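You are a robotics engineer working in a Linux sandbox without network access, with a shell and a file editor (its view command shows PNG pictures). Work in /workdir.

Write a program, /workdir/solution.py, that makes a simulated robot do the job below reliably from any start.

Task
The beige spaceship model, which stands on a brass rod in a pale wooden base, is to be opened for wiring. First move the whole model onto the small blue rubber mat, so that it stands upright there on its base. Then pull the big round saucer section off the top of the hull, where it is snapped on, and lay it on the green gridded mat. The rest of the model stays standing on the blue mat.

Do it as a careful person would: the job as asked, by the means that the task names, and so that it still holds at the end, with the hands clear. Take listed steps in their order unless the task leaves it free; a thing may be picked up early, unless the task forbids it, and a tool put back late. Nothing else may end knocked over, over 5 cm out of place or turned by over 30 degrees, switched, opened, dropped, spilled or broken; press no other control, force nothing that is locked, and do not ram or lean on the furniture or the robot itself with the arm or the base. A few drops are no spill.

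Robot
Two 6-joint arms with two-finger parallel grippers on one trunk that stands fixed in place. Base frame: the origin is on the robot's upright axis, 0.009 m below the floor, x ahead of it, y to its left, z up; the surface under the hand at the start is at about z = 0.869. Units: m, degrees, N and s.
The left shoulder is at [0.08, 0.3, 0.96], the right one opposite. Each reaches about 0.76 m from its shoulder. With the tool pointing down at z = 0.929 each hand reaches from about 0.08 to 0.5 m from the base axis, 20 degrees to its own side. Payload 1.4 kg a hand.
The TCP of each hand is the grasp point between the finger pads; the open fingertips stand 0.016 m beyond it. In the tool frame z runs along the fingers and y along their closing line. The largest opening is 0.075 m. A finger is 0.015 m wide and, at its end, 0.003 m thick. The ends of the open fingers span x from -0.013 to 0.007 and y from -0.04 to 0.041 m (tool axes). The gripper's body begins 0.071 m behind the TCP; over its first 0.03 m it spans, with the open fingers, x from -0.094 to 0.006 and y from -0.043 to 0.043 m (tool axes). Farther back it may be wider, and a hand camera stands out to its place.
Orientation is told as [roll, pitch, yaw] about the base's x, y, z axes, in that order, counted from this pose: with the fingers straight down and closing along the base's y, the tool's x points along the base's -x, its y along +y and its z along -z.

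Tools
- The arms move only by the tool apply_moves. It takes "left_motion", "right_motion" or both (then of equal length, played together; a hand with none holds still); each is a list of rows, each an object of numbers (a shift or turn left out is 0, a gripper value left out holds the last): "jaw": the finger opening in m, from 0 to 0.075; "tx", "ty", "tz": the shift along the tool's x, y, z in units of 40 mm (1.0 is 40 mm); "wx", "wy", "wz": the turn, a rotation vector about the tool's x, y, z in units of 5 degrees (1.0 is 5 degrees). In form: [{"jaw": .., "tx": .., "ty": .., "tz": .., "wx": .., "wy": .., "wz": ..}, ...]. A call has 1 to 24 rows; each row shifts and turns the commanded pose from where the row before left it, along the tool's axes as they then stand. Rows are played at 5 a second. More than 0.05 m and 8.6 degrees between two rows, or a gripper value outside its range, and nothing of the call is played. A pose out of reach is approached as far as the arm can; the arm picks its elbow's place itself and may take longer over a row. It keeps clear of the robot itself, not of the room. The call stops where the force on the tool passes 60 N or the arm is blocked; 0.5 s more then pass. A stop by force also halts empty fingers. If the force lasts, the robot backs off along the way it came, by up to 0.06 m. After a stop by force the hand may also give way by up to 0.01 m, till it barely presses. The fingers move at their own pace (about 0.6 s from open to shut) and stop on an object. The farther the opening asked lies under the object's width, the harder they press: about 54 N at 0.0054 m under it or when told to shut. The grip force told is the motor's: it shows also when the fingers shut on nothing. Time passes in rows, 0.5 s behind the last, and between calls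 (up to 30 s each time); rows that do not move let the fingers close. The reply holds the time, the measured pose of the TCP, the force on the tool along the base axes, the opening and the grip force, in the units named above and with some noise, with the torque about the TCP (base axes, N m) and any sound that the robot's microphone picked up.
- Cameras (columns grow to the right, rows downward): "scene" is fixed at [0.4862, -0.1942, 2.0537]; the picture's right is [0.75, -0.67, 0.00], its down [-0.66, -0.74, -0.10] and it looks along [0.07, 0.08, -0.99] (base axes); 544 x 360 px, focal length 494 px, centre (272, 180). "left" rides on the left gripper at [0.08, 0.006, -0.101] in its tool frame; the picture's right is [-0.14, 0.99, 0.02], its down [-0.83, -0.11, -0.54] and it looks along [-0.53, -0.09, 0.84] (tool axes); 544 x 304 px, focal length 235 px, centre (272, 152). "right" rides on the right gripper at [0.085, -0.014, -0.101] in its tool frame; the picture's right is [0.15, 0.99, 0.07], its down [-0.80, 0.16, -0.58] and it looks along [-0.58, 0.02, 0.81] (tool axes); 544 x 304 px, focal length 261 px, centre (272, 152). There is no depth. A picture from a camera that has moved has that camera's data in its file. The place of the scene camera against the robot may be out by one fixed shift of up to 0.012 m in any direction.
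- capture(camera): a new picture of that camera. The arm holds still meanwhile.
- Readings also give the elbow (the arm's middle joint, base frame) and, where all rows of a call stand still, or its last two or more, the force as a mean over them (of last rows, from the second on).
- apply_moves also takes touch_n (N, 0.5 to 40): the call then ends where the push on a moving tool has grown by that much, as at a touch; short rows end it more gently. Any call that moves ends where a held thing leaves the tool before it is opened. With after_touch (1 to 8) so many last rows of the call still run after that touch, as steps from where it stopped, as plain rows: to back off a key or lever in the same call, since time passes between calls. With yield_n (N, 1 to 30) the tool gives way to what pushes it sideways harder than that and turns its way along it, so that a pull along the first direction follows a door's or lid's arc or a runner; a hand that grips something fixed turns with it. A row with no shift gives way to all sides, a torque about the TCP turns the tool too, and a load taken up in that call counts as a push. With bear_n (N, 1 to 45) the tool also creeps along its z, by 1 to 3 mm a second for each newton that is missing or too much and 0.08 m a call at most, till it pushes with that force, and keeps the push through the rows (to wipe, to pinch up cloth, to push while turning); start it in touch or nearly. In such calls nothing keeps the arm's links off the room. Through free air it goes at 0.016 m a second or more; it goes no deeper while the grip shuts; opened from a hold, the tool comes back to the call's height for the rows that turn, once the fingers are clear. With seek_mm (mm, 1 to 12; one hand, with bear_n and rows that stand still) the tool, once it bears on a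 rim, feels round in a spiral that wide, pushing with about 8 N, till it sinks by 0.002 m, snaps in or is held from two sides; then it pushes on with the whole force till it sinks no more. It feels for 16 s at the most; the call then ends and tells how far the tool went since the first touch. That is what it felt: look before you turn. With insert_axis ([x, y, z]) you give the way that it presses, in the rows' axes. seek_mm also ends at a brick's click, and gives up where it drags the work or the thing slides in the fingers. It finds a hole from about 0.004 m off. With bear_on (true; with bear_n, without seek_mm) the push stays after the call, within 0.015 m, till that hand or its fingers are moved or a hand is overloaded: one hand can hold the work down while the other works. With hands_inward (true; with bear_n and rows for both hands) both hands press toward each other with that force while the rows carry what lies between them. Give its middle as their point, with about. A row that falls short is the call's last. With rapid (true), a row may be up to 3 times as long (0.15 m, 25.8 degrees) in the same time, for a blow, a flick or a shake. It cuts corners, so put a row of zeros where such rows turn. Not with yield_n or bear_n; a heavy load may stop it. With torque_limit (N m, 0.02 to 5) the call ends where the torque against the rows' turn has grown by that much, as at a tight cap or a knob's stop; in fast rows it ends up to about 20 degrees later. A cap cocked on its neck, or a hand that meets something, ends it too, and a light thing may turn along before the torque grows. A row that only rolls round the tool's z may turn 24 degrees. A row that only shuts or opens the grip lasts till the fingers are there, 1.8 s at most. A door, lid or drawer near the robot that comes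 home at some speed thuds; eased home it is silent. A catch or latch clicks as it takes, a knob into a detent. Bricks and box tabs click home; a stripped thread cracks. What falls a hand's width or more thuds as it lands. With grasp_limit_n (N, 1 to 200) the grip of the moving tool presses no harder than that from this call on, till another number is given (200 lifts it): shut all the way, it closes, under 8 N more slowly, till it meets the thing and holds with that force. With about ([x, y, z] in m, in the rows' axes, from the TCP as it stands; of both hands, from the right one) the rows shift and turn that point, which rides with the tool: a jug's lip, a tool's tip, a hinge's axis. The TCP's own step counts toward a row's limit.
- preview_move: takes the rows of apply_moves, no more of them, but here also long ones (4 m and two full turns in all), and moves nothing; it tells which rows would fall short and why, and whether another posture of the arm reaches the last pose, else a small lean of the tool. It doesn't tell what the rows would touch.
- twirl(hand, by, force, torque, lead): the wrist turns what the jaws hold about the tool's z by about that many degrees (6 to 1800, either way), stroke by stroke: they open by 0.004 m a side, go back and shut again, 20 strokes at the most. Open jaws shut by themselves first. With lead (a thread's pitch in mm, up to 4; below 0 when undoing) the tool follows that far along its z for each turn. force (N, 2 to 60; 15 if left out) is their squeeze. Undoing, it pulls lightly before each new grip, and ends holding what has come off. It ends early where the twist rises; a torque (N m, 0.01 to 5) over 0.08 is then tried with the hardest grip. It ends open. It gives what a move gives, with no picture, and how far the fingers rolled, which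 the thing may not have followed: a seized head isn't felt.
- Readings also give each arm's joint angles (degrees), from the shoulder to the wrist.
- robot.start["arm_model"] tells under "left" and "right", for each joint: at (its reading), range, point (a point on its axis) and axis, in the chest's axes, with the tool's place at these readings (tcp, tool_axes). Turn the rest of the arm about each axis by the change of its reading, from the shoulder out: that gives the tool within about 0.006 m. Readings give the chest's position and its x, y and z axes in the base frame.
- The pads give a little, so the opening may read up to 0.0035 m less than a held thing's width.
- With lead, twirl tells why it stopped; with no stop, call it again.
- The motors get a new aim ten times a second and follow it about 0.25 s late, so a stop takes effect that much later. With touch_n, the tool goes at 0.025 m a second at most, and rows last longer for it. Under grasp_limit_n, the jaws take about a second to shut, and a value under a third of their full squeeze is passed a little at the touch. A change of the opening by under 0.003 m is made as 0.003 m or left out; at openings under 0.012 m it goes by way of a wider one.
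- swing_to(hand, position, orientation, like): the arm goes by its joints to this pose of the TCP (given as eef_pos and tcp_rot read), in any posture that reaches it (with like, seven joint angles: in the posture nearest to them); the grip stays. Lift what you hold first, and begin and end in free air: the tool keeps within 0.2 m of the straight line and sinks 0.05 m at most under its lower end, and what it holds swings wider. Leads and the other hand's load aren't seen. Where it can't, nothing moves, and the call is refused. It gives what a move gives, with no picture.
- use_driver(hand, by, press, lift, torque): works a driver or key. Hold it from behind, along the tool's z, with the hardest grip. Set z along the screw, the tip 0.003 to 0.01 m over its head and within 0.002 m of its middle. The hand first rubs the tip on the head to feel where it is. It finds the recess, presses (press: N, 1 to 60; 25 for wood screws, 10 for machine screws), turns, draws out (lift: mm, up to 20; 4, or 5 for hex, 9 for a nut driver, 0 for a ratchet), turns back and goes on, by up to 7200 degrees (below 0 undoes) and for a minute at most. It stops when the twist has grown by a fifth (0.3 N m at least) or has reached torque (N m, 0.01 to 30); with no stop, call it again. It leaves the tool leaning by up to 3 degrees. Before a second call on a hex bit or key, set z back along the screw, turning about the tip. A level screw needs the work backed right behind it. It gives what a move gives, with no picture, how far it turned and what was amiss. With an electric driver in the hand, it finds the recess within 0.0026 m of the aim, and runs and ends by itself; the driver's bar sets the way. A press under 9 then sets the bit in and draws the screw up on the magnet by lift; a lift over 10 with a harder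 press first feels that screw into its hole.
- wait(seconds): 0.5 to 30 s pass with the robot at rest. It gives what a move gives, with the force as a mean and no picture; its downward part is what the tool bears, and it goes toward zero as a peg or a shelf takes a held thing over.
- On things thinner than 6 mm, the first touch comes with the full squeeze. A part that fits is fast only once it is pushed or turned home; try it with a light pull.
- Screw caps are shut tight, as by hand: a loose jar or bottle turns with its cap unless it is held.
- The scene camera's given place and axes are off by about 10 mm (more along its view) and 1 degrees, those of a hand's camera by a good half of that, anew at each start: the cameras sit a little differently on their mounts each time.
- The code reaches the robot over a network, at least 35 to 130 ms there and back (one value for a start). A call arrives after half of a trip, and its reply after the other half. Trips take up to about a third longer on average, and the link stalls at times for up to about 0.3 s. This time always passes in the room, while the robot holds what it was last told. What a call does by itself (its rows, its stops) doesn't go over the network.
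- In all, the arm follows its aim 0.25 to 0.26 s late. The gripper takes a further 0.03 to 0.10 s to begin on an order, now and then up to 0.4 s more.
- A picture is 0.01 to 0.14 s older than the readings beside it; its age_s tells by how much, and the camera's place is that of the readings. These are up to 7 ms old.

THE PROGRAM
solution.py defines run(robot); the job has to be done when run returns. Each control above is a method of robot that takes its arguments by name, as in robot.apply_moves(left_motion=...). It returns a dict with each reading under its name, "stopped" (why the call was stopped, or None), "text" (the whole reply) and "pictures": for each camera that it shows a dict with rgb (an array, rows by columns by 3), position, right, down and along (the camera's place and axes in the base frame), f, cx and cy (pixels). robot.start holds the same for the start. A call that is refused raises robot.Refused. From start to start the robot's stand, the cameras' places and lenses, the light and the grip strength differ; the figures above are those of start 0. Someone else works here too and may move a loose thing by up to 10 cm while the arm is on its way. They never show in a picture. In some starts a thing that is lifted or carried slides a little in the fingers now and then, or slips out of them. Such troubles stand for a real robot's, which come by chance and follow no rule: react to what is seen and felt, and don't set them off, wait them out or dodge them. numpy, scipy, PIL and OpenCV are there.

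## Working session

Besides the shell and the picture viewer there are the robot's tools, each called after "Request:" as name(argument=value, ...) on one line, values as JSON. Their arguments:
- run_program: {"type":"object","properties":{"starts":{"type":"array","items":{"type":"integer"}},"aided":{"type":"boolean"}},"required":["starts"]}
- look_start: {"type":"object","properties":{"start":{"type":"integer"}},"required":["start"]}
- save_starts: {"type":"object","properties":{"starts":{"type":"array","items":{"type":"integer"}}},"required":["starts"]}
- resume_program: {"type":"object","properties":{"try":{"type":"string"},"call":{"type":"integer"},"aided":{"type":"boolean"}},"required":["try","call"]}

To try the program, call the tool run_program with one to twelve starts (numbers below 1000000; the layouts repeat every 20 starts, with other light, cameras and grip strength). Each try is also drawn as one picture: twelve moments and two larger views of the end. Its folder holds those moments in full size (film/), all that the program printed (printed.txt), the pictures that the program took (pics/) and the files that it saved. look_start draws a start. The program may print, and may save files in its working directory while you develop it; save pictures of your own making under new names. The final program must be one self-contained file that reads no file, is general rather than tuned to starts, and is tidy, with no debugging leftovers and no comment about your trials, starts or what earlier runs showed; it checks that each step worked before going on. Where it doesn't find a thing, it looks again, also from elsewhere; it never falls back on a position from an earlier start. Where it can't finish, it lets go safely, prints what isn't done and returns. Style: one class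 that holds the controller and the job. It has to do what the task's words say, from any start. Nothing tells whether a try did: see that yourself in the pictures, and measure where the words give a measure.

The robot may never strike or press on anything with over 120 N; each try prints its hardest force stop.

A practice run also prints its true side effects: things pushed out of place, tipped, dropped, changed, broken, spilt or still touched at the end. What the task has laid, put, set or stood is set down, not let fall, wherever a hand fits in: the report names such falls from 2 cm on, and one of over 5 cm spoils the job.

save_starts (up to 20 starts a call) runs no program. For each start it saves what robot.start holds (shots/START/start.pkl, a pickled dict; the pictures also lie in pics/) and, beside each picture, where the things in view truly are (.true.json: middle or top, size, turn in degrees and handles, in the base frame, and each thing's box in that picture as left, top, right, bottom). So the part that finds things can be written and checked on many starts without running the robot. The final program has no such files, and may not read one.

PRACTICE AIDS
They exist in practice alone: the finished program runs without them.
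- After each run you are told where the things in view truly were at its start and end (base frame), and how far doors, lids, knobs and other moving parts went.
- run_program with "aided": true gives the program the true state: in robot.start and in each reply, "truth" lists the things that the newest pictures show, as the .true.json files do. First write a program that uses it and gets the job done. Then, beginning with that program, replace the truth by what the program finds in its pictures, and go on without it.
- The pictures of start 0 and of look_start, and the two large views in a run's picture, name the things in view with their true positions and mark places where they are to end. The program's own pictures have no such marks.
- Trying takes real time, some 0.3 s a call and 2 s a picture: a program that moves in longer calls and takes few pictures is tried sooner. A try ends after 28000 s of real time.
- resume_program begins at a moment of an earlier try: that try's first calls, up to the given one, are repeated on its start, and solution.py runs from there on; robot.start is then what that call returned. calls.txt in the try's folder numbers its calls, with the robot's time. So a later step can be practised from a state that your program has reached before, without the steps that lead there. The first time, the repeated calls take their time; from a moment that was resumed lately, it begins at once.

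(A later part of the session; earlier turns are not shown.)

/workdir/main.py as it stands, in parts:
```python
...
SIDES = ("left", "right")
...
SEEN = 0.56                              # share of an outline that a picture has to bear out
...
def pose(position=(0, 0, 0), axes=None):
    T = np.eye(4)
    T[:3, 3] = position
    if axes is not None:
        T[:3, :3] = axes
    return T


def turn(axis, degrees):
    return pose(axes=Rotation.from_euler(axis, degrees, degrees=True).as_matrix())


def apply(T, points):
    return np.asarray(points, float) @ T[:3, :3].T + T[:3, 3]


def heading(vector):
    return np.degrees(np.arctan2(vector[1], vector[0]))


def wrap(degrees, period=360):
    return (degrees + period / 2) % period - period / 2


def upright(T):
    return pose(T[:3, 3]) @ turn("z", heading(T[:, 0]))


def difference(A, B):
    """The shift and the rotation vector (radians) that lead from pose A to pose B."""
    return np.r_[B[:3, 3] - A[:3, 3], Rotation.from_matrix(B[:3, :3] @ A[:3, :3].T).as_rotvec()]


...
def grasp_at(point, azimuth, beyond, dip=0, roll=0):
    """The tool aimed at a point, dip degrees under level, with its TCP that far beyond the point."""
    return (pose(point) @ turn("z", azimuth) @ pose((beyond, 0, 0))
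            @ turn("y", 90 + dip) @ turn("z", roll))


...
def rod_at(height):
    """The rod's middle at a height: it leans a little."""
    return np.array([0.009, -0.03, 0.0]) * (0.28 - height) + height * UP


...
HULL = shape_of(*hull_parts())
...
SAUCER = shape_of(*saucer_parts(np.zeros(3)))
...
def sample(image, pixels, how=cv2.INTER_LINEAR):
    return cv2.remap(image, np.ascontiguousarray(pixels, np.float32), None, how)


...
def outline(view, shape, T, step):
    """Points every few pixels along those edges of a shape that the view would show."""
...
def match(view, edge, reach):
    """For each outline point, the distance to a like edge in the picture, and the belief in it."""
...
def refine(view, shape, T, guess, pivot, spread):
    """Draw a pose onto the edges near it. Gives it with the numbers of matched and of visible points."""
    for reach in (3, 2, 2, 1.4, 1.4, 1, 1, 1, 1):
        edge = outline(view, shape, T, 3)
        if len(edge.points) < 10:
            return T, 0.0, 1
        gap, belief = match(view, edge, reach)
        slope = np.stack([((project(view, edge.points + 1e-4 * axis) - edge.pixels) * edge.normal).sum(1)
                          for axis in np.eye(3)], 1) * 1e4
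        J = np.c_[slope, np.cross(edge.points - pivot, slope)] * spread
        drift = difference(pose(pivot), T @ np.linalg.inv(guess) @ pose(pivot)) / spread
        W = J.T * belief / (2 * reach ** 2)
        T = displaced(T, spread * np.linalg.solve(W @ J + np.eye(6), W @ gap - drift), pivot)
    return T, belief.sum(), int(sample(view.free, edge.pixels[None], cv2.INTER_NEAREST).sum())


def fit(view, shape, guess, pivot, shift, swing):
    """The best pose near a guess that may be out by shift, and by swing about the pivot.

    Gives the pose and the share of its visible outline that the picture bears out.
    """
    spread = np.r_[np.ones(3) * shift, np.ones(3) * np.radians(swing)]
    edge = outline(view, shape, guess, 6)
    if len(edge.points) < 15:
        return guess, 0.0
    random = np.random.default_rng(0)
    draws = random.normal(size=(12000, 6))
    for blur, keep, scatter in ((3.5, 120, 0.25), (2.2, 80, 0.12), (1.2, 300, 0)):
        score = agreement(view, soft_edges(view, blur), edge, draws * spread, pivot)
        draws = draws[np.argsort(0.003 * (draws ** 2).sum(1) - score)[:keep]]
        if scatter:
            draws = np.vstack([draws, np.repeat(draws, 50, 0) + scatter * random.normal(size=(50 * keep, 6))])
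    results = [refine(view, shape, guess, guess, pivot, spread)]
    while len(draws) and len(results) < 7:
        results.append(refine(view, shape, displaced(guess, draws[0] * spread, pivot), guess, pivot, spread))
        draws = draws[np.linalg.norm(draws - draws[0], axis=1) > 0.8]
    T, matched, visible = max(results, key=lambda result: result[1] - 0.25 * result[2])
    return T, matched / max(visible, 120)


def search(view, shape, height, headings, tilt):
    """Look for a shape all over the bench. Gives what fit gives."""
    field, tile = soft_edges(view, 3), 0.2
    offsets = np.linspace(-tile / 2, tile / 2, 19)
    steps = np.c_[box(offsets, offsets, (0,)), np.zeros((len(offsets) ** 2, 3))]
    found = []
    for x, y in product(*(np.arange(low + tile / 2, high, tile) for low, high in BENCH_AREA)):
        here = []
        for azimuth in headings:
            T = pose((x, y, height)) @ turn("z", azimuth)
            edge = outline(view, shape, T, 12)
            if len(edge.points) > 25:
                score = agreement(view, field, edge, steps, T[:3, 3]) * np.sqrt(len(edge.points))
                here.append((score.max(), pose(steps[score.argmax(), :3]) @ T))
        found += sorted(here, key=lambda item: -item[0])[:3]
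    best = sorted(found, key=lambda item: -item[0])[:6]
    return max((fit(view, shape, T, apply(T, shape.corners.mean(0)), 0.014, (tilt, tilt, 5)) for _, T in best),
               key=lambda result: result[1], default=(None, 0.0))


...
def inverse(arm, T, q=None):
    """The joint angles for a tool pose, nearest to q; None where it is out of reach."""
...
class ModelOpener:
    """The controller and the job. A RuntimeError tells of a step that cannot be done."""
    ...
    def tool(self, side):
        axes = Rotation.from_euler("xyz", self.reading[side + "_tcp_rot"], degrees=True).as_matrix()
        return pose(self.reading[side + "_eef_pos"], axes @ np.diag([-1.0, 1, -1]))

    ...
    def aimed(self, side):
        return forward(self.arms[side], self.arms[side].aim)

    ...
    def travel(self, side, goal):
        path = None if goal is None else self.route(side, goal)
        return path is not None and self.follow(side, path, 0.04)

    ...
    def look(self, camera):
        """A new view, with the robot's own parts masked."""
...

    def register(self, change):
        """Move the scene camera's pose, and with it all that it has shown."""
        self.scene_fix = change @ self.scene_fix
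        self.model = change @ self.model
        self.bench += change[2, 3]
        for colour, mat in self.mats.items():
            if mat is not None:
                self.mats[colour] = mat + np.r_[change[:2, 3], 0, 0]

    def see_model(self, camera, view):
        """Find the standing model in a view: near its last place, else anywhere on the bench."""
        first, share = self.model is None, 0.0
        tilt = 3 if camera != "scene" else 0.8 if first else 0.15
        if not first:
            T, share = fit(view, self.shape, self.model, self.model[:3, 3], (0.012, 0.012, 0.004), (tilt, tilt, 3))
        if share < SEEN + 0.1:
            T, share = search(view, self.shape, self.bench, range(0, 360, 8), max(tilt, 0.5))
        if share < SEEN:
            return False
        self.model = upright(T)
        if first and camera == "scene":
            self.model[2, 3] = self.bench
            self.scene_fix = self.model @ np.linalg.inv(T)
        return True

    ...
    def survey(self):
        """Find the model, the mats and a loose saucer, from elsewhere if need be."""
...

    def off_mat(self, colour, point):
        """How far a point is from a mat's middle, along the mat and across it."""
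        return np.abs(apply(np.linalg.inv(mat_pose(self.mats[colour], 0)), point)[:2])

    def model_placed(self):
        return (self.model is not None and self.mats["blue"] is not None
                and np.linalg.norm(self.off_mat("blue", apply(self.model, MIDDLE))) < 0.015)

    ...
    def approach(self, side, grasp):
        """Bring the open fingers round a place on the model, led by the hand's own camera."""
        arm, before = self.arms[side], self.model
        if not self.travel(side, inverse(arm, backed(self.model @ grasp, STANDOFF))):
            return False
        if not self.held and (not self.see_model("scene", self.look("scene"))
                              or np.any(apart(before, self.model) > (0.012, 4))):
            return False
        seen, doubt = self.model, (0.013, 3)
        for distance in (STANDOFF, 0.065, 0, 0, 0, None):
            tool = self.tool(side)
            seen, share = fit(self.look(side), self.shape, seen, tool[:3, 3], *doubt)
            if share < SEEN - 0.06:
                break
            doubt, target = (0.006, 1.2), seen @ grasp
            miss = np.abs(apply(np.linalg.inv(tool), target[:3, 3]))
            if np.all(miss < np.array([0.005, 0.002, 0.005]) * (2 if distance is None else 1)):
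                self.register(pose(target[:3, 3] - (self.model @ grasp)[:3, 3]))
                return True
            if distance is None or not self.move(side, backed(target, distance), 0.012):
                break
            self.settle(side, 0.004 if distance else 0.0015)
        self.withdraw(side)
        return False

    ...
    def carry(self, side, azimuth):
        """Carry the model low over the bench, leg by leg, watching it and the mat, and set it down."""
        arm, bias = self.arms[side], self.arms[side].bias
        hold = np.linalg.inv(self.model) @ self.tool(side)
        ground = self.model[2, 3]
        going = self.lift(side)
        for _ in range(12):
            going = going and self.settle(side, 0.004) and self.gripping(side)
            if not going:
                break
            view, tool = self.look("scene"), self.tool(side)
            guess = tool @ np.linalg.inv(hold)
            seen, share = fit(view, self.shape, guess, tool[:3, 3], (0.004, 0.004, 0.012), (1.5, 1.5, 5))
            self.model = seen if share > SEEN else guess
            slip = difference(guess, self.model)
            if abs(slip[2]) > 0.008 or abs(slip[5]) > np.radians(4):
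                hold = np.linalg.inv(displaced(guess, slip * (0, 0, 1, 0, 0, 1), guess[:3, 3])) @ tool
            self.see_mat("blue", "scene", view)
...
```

View /workdir/v/a.png

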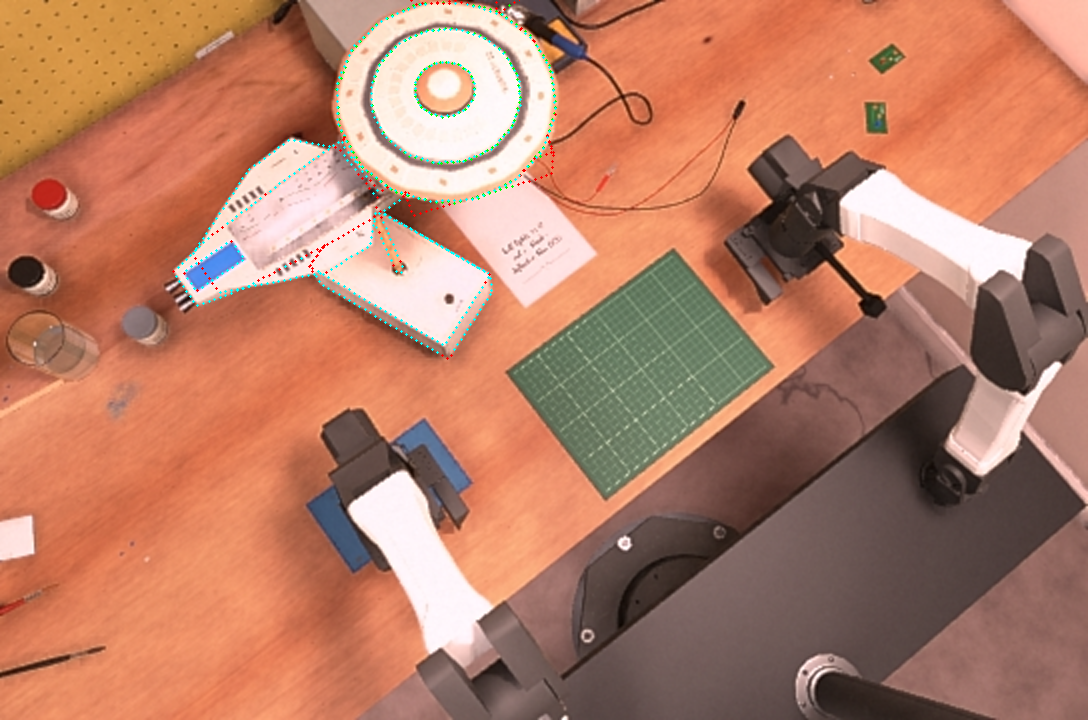

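```bash
cd /workdir && python3 - <<'E'
s=open('main.py').read()
def rep(a,b):
    global s
    assert s.count(a)==1,(s.count(a),a)
    s=s.replace(a,b)
rep('''    """Draw a pose onto the edges near it. Gives it with the numbers of matched and of visible points."""
''','''    """Draw a pose onto the edges near it."""
''')
rep('''            return T, 0.0, 1
''','''            break
''')
rep('''    return T, belief.sum(), int(sample(view.free, edge.pixels[None], cv2.INTER_NEAREST).sum())
''','''    return T


def support(view, shape, T):
    """The evidence for a pose, and the share of its visible outline that the picture bears out."""
    edge = outline(view, shape, T, 3)
    if len(edge.points) < 10:
        return 0.0, 0.0
    matched = match(view, edge, 1)[1].sum()
    visible = int(sample(view.free, edge.pixels[None], cv2.INTER_NEAREST).sum())
    return matched - 0.25 * visible, matched / max(visible, 120)


def likeliest(view, shape, poses):
    """The pose with the most evidence, and the share of its outline that is borne out."""
    (_, share), T = max(((support(view, shape, T), T) for T in poses), key=lambda item: item[0])
    return T, share
''')
rep('''    """The best pose near a guess that may be out by shift, and by swing about the pivot.

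    Gives the pose and the share of its visible outline that the picture bears out.
    """''','''    """The likeliest pose near a guess that may be out by shift, and by swing about the pivot."""''')
rep('''    T, matched, visible = max(results, key=lambda result: result[1] - 0.25 * result[2])
    return T, matched / max(visible, 120)
''','''    return likeliest(view, shape, results)
''')
rep('''    """Look for a shape all over the bench. Gives what fit gives."""''','''    """The likeliest pose of a shape anywhere on the bench."""''')
rep('''    return max((fit(view, shape, T, apply(T, shape.corners.mean(0)), 0.014, (tilt, tilt, 5)) for _, T in best),
               key=lambda result: result[1], default=(None, 0.0))
''','''    fits = [fit(view, shape, T, apply(T, shape.corners.mean(0)), 0.014, (tilt, tilt, 5))[0] for _, T in best]
    return likeliest(view, shape, fits) if fits else (None, 0.0)
''')
rep('''        if share < SEEN:
            return False
        self.model = upright(T)
''','''        if share < SEEN or support(view, HULL, T)[1] < SEEN - 0.1:
            return False
        self.model = upright(T)
''')
rep('''    def register(self, change):
        """Move the scene camera's pose, and with it all that it has shown."""
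        self.scene_fix''','''    def register(self, side, seen):
        """Shift the scene camera, and all that it has shown, to agree with a hand's close view."""
        tcp = self.tool(side)[:3, 3]
        change = pose(tcp - apply(self.model @ np.linalg.inv(seen), tcp))
        self.scene_fix''')
rep('''                self.register(pose(target[:3, 3] - (self.model @ grasp)[:3, 3]))
''','''                self.register(side, seen)
''')
rep('''    def off_mat(self''','''    def look_closely(self):
        """Check the scene camera, which may be out by centimetres, against the nearer hand's."""
        rod = apply(self.model, rod_at(0.21))
        for side in sorted(SIDES, key=lambda side: np.linalg.norm(rod - self.arms[side].points[0])):
            arm = self.arms[side]
            if not self.travel(side, inverse(arm, grasp_at(rod, heading(rod - arm.points[0]), -0.16))):
                continue
            if self.see_model("scene", self.look("scene")):
                seen, share = fit(self.look(side), self.shape, self.model, self.tool(side)[:3, 3], 0.02, 3)
                if share > SEEN:
                    self.register(side, seen)
                    return True
        return False

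    def off_mat(self''')
rep('''        for _ in range(12):
            self.survey()
            if not self.model_placed():
''','''        checked = False
        for _ in range(12):
            self.survey()
            checked = checked or self.look_closely()
            if not checked:
                continue
            if not self.model_placed():
''')
open('main.py','w').write(s)
E
cat > dbg.py <<'E'


# ================= development logging =================
np.set_printoptions(precision=3, suppress=True, linewidth=220)
_S = SimpleNamespace(depth=0, me=None, truth=None, n=0, pic=0)
def _f(v):
    if isinstance(v, np.ndarray) and v.shape == (4, 4):
        e = Rotation.from_matrix(v[:3, :3]).as_euler("xyz", degrees=True)
        if abs(v[2, 2]) > 0.8: return f"T{v[:3,3]}{e.round(1)}"
        return f"H{v[:3,3]}az{heading(v[:,2]):.0f} dip{-np.degrees(np.arcsin(v[2,2])):.1f}"
    if isinstance(v, SimpleNamespace): return "ns"
    if isinstance(v, (tuple, list)): return "(" + ",".join(map(_f, v[:6])) + ")"
    if isinstance(v, (float, np.floating)): return f"{v:.3f}"
    if isinstance(v, np.ndarray) and v.ndim > 1: return f"arr{v.shape}"
    if isinstance(v, np.ndarray) and v.shape == (6,): return str(v.round())
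    return str(v)
def _p(*a): print(f"[{_S.n:3d}]" + "  " * _S.depth, *a)
def _wrap(name, quiet=False):
    orig = getattr(ModelOpener, name)
    def w(self, *a, **k):
        _S.me = self
        if not quiet: _p(name, *map(_f, a))
        _S.depth += 1
        try: r = orig(self, *a, **k)
        finally: _S.depth -= 1
        extra = ""
        if name in ("see_model", "register"): extra = f"{_f(self.model)} bench {self.bench:.4f} {_err(self.model)}"
        if name == "see_mat": extra = _f(self.mats[a[0]])
        if name == "see_saucer": extra = _f(self.saucer)
        if name in ("move", "bear", "settle", "set_jaw", "travel"):
            s = a[0]; d = difference(self.aimed(s), self.tool(s))
            extra = f"err{(d[:3]*1000).round()}{np.degrees(d[3:]).round(1)} F{np.array(self.reading[s+'_ft_force'])} w{self.reading[s+'_grip_width']} g{self.reading[s+'_grasp_force']}"
        _p(name if quiet else "=" + name, *(map(_f, a) if quiet else ()), "->", _f(r), extra)
        return r
    setattr(ModelOpener, name, w)
def _err(T):
    o = (_S.truth or {}).get("spaceship model")
    if o is None or T is None: return ""
    return f"vs true {((apply(T, (-.055, -.006, .1725)) - o['centre']) * 1000).round()} yaw {o.get('yaw')} tilt {o.get('tilt')} foot {o.get('foot_top_z')}"
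for _n in "park calibrate survey look_closely approach take let_go lift carry move_model pull lay open_model fetch_saucer set_down".split():
    if hasattr(ModelOpener, _n): _wrap(_n)
for _n in "move bear settle set_jaw travel see_model see_mat see_saucer register plan_carry plan_lay".split(): _wrap(_n, True)
_fit0, _search0 = fit, search
def _draw(view, shape, T):
    im = cv2.resize((view.rgb[..., ::-1] * 255).astype(np.uint8), None, fx=2, fy=2, interpolation=cv2.INTER_CUBIC)
    e = outline(view, shape, T, 3)
    if len(e.points):
        for p, b in zip(e.pixels, match(view, e, 1)[1]):
            cv2.circle(im, tuple(((p + 0.5) * 2).astype(int).tolist()), 1, (0, 255, 0) if b > 0.5 else (0, 0, 255), -1)
    _S.pic += 1
    cv2.imwrite(f"fit_{_S.n:03d}_{_S.pic:02d}.jpg", im)
def fit(view, shape, guess, *a):
    T, s = _fit0(view, shape, guess, *a)
    if not getattr(_S, "mute", False):
        d = difference(pose(a[0]), T @ np.linalg.inv(guess) @ pose(a[0]))
        _p("fit", _f(T), f"share {s:.2f} moved{(d[:3]*1000).round()}{np.degrees(d[3:]).round(1)}", _err(T) if shape is not SAUCER else "")
        _draw(view, shape, T)
    return T, s
def search(view, shape, *a):
    _S.mute = True
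    T, s = _search0(view, shape, *a)
    _S.mute = False
    _p("search", _f(T), f"share {s:.2f}")
    if T is not None: _draw(view, shape, T)
    return T, s
class _Robot:
    def __init__(self, robot): self.r = robot; self.start = robot.start; self.Refused = robot.Refused
    def __getattr__(self, name):
        def call(**k):
            r = getattr(self.r, name)(**k); _S.n += 1
            t = r.get("truth")
            if t:
                t = t["things"] if isinstance(t, dict) and "things" in t else t
                _S.truth = {**(_S.truth or {}), **{o["name"]: o for o in t}}
            notes = [l for l in r["text"].split("\n") if any(w in l for w in ("heard", "reach", "left the", "slip", "stop"))]
            if r.get("stopped") or notes: _p("!!", r.get("stopped"), notes)
            return r
        return call
def run(robot):
    m = ModelOpener(_Robot(robot)); m.run()
    print("time", m.reading["time"])
E
cat main.py dbg.py > solution.py; python3 -c "import solution"
```

```text
(no output)
```

Request:
run_program(starts=[0,9], aided=true)

```text
start 0: the program ran to its end; ended at 506 s after 231 calls; force stops 0; side effects: model tipped; deflector tipped; hull tape tipped; deflector on the floor; deflector was pushed out of place; picture: runs/011_start0/film.png
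truly, at the start (base frame, m): spaceship model middle [0.744, -0.099, 1.041], turned -90.0 degrees; soldering mat top [0.525, 0.029, 0.872], turned -84.0 degrees; green work mat middle [0.452, -0.34, 0.87], turned -90.0 degrees; soft dusting brush middle [0.6, 0.474, 0.873], turned -38.0 degrees; silicone soldering mat middle [0.525, 0.029, 0.871], turned -90.0 degrees; wiring note middle [0.72, -0.333, 0.869], its own corners [[0.619, -0.269, 0.869], [0.621, -0.399, 0.869], [0.821, -0.397, 0.869], [0.819, -0.267, 0.869]], 100% lying open; black lead middle [0.691, -0.485, 0.872]; red lead middle [0.693, -0.496, 0.872]
truly, at the end (base frame, m): spaceship model middle [0.318, -0.392, 0.935], turned 0.0 degrees; soldering mat top [0.525, 0.037, 0.872], turned -86.0 degrees; fine enamelled wire middle [0.312, -0.304, 0.86]; green work mat middle [0.442, -0.358, 0.87], turned -90.0 degrees; soft dusting brush middle [0.6, 0.474, 0.873], turned -38.0 degrees; saucer section middle [0.277, -0.266, 0.717], turned 0.0 degrees
truly, parts that move: red rocker switch turns from -12 (shut) to 12 (open) degrees: -12 at the start, -12 to -12 on the way, -12 at the end; heat dial turns from 0 (shut) to 270 (open) degrees: 0 at the start, 0 to 0 on the way, 0 at the end; voltage knob turns from 0 (shut) to 300 (open) degrees: 0 at the start, 0 to 0 on the way, 0 at the end; fine current knob turns from 0 (shut) to 300 (open) degrees: 0 at the start, 0 to 0 on the way, 0 at the end; current knob turns from 0 (shut) to 300 (open) degrees: 150 at the start, 150 to 150 on the way, 150 at the end; power button slides from 0 (shut) to 4 (open) mm: -0 at the start, -0 to -0 on the way, -0 at the end; clamp lever turns from 0 (shut) to 42 (open) degrees: -0 at the start, -0 to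 -0 on the way, -0 at the end
    0.  -18.9] share 0.22 moved[5. 7. 0.][-0.   0.  -1.7] vs true [342. 676. 111.] yaw 0.0 tilt 112 foot [0.69, 1.18]
[223]     search T[ 0.969 -0.548  0.831][-0.1  0.7 64.7] share 0.44
[223]   see_model scene ns -> False T[0.709 0.265 0.873][  0.    0.  -17.2] bench 0.8658 vs true [337. 668. 110.] yaw 0.0 tilt 112 foot [0.69, 1.18]
[224]   travel left [ -0. -25. 105.  60.  90.   0.] -> True err[ 0.  2. -0.][ 0.  -0.1  0.2] F[-1.5  1.4 -3.7] w0.075 g0.1
[225]     fit T[0.714 0.281 0.866][ -7.4   2.9 -18.3] share 0.37 moved[ 5. 16. -6.][-6.1  5.  -0.9] vs true [358. 703. 106.] yaw 0.0 tilt 112 foot [0.69, 1.18]
[225]     search T[0.64  0.538 0.848][-0.5 -3.6 30. ] share 0.47
[225]   see_model left ns -> False T[0.709 0.265 0.873][  0.    0.  -17.2] bench 0.8658 vs true [337. 668. 110.] yaw 0.0 tilt 112 foot [0.69, 1.18]
[226]   travel left [ 35. -25. 105.  60.  90.   0.] -> True err[-1.  3.  2.][-0. -0.  0.] F[ 0.   1.2 -3.6] w0.075 g0.0
[227]     fit T[0.709 0.263 0.87 ][ -2.3   3.3 -15.6] share 0.58 moved[ 0. -2. -3.][-1.3  3.8  1.6] vs true [348. 668. 110.] yaw 0.0 tilt 112 foot [0.69, 1.18]
[227]     search T[0.709 0.264 0.87 ][ -2.2   3.3 -15.4] share 0.58
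[227]   see_model left ns -> True T[0.709 0.264 0.87 ][  0.    0.  -15.4] bench 0.8658 vs true [336. 664. 107.] yaw 0.0 tilt 112 foot [0.69, 1.18]
[227] =survey -> None 
[227] move_model
[227]   plan_carry -> (left,H[ 0.017 -0.014  0.192]az-35 dip-0.0,-15.438) 
[227]   park right (T[0.627 0.148 0.87 ][  0.    0.  -15.4],T[0.545 0.033 0.871][  0.    0.  -15.4])
[227]   =park -> True 
[227]   take left H[ 0.017 -0.014  0.192]az-35 dip-0.0 rod
[227]     approach left H[ 0.017 -0.014  0.192]az-35 dip-0.0
[229]       travel left [-18.  40.  76. -27.  22.   0.] -> True err[-2.  4.  5.][0.  0.  0.4] F[-4.9 -0.8 -0.6] w0.075 g0.0
[230]         fit T[0.717 0.262 0.87 ][ -0.   -0.  -20.4] share 0.19 moved[ 9. -2.  1.][-0.  -0.  -4.9] vs true [346. 667. 108.] yaw 0.0 tilt 112 foot [0.69, 1.18]
[230]         search T[ 0.969 -0.548  0.831][-0.2  0.8 64.7] share 0.45
[230]       see_model scene ns -> False T[0.709 0.264 0.87 ][  0.    0.  -15.4] bench 0.8658 vs true [336. 664. 107.] yaw 0.0 tilt 112 foot [0.69, 1.18]
[230]     =approach -> False 
[230]   =take -> False 
[230] =move_model -> None 
[230] park right
[230] =park -> True 
[230] park left
[231]   travel left [-50. -45. 145.  10.  90.   0.] -> True err[ 0.  0. -1.][-0.1 -0.1  0.1] F[-1.   0.2 -2.6] w0.075 g0.1
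[231] =park -> True 
False False
time 506.1

start 9: the program ran to its end; ended at 227 s after 129 calls; force stops 0; side effects: model tipped; deflector tipped; hull tape tipped; picture: runs/011_start9/film.png
truly, at the start (base frame, m): spaceship model middle [0.707, 0.184, 1.024], turned -89.0 degrees; soldering mat top [0.484, 0.306, 0.855], turned -83.0 degrees; silicone soldering mat middle [0.484, 0.306, 0.854], turned -89.0 degrees; green work mat middle [0.421, -0.066, 0.853], turned -89.0 degrees; black lead middle [0.661, -0.213, 0.856]; barrel plug middle [0.65, -0.432, 0.857], turned -154.0 degrees; red lead middle [0.67, -0.212, 0.855]; blue led board middle [0.519, -0.591, 0.857], turned -38.0 degrees; red clip lead middle [0.727, -0.14, 0.853]; wiring note middle [0.689, -0.051, 0.852], its own corners [[0.586, 0.01, 0.852], [0.591, -0.12, 0.852], [0.791, -0.112, 0.852], [0.786, 0.018, 0.852]], 100% lying open; red led board middle [0.584, -0.672, 0.857], turned -89.0 degrees; soldering iron cord middle [0.818, -0.209, 0.89]; strip of masking tape middle [0.712, 0.297, 1.195], turned -89.0 degrees
truly, at the end (base frame, m): spaceship model middle [0.651, 0.254, 1.023], turned -77.0 degrees; soldering mat top [0.484, 0.306, 0.855], turned -83.0 degrees; blue led board middle [0.519, -0.591, 0.857], turned -38.0 degrees; green work mat middle [0.421, -0.066, 0.853], turned -89.0 degrees; silicone soldering mat middle [0.484, 0.306, 0.854], turned -89.0 degrees; red led board middle [0.584, -0.672, 0.857], turned -89.0 degrees
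truly, parts that move: current knob turns from 0 (shut) to 300 (open) degrees: 150 at the start, 150 to 150 on the way, 150 at the end; fine voltage knob turns from 0 (shut) to 300 (open) degrees: 0 at the start, 0 to 0 on the way, 0 at the end; voltage knob turns from 0 (shut) to 300 (open) degrees: 0 at the start, 0 to 0 on the way, 0 at the end; fine current knob turns from 0 (shut) to 300 (open) degrees: 0 at the start, 0 to 0 on the way, 0 at the end; power button slides from 0 (shut) to 4 (open) mm: -0 at the start, -0 to -0 on the way, -0 at the end
 vs true [-222.   84.   32.] yaw -77.0 tilt 67 foot [0.774, 1.273]
[120]   travel left [ -0. -25. 105.  60.  90.   0.] -> True err[-2. -3. -2.][-0.1 -0.1 -1.4] F[-1.  -0.4 -2.5] w0.0745 g0.1
[121]     fit T[0.461 0.27  0.884][ -1.1   6.3 -48.8] share 0.26 moved[ -8. -29.   2.][4.1 5.  1.7] vs true [-216.   41.   39.] yaw -77.0 tilt 67 foot [0.774, 1.273]
[121]     search T[0.38  0.25  0.898][ -5.6   3.2 164.7] share 0.48
[121]   see_model left ns -> False T[0.469 0.3   0.882][  0.    0.  -50.4] bench 0.8814 vs true [-222.   84.   32.] yaw -77.0 tilt 67 foot [0.774, 1.273]
[122]   travel left [ 35. -25. 105.  60.  90.   0.] -> True err[-4. -4. -1.][-0.1  0.  -0.4] F[ 0.7 -0.9  0.2] w0.0745 g0.0
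[123]     fit T[0.487 0.269 0.889][  1.6  -2.8 -40.2] share 0.56 moved[ 18. -30.   7.][-0.9 -3.2 10.3] vs true [-220.   48.   35.] yaw -77.0 tilt 67 foot [0.774, 1.273]
[123]     search T[0.775 0.202 0.882][ -3.3  -3.1 164.4] share 0.46
[123]   see_model left ns -> False T[0.469 0.3   0.882][  0.    0.  -50.4] bench 0.8814 vs true [-222.   84.   32.] yaw -77.0 tilt 67 foot [0.774, 1.273]
[124]   travel right [ -0. -25. 105.  60.  90.   0.] -> True err[ 0. -0. -1.][ 0.1 -0.2  0.3] F[-1.  -1.7 -3.4] w0.075 g0.0
[125]     fit T[0.469 0.3   0.882][  0.    0.  -50.4] share 0.00 moved[-0. -0.  0.][ 0.  0. -0.] vs true [-222.   84.   32.] yaw -77.0 tilt 67 foot [0.774, 1.273]
[125]     search T[ 0.616 -0.548  0.88 ][  1.6  -2.3 -97.9] share 0.43
[125]   see_model right ns -> False T[0.469 0.3   0.882][  0.    0.  -50.4] bench 0.8814 vs true [-222.   84.   32.] yaw -77.0 tilt 67 foot [0.774, 1.273]
[126]   travel right [ 35. -25. 105.  60.  90.   0.] -> True err[-1. -1. -2.][-0.2  0.3  0.5] F[-1.  -3.1 -3.5] w0.075 g0.0
[127]     fit T[0.462 0.3   0.891][ -4.4  -1.1 -51.2] share 0.33 moved[-7.  1.  9.][-3.6  2.8 -0.8] vs true [-220.   96.   39.] yaw -77.0 tilt 67 foot [0.774, 1.273]
[127]     search T[ 0.311 -0.167  0.889][ -4.   -0.6 -22.3] share 0.49
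[127]   see_model right ns -> False T[0.469 0.3   0.882][  0.    0.  -50.4] bench 0.8814 vs true [-222.   84.   32.] yaw -77.0 tilt 67 foot [0.774, 1.273]
Stopped: no camera shows the model
[127] park right
[128]   travel right [-50. -45. 145.  10.  90.   0.] -> True err[-0.  1.  2.][-0.1  0.2  0. ] F[1.3 0.9 1.2] w0.075 g0.0
[128] =park -> True 
[128] park left
[129]   travel left [ 50. -40. 115.  35.  90.   0.] -> True err[-5. -0.  1.][ 0.5 -0.1 -0.4] F[ 0.  -0.3  2.3] w0.0745 g0.0
[129] =park -> True 
True False
time 226.8
```

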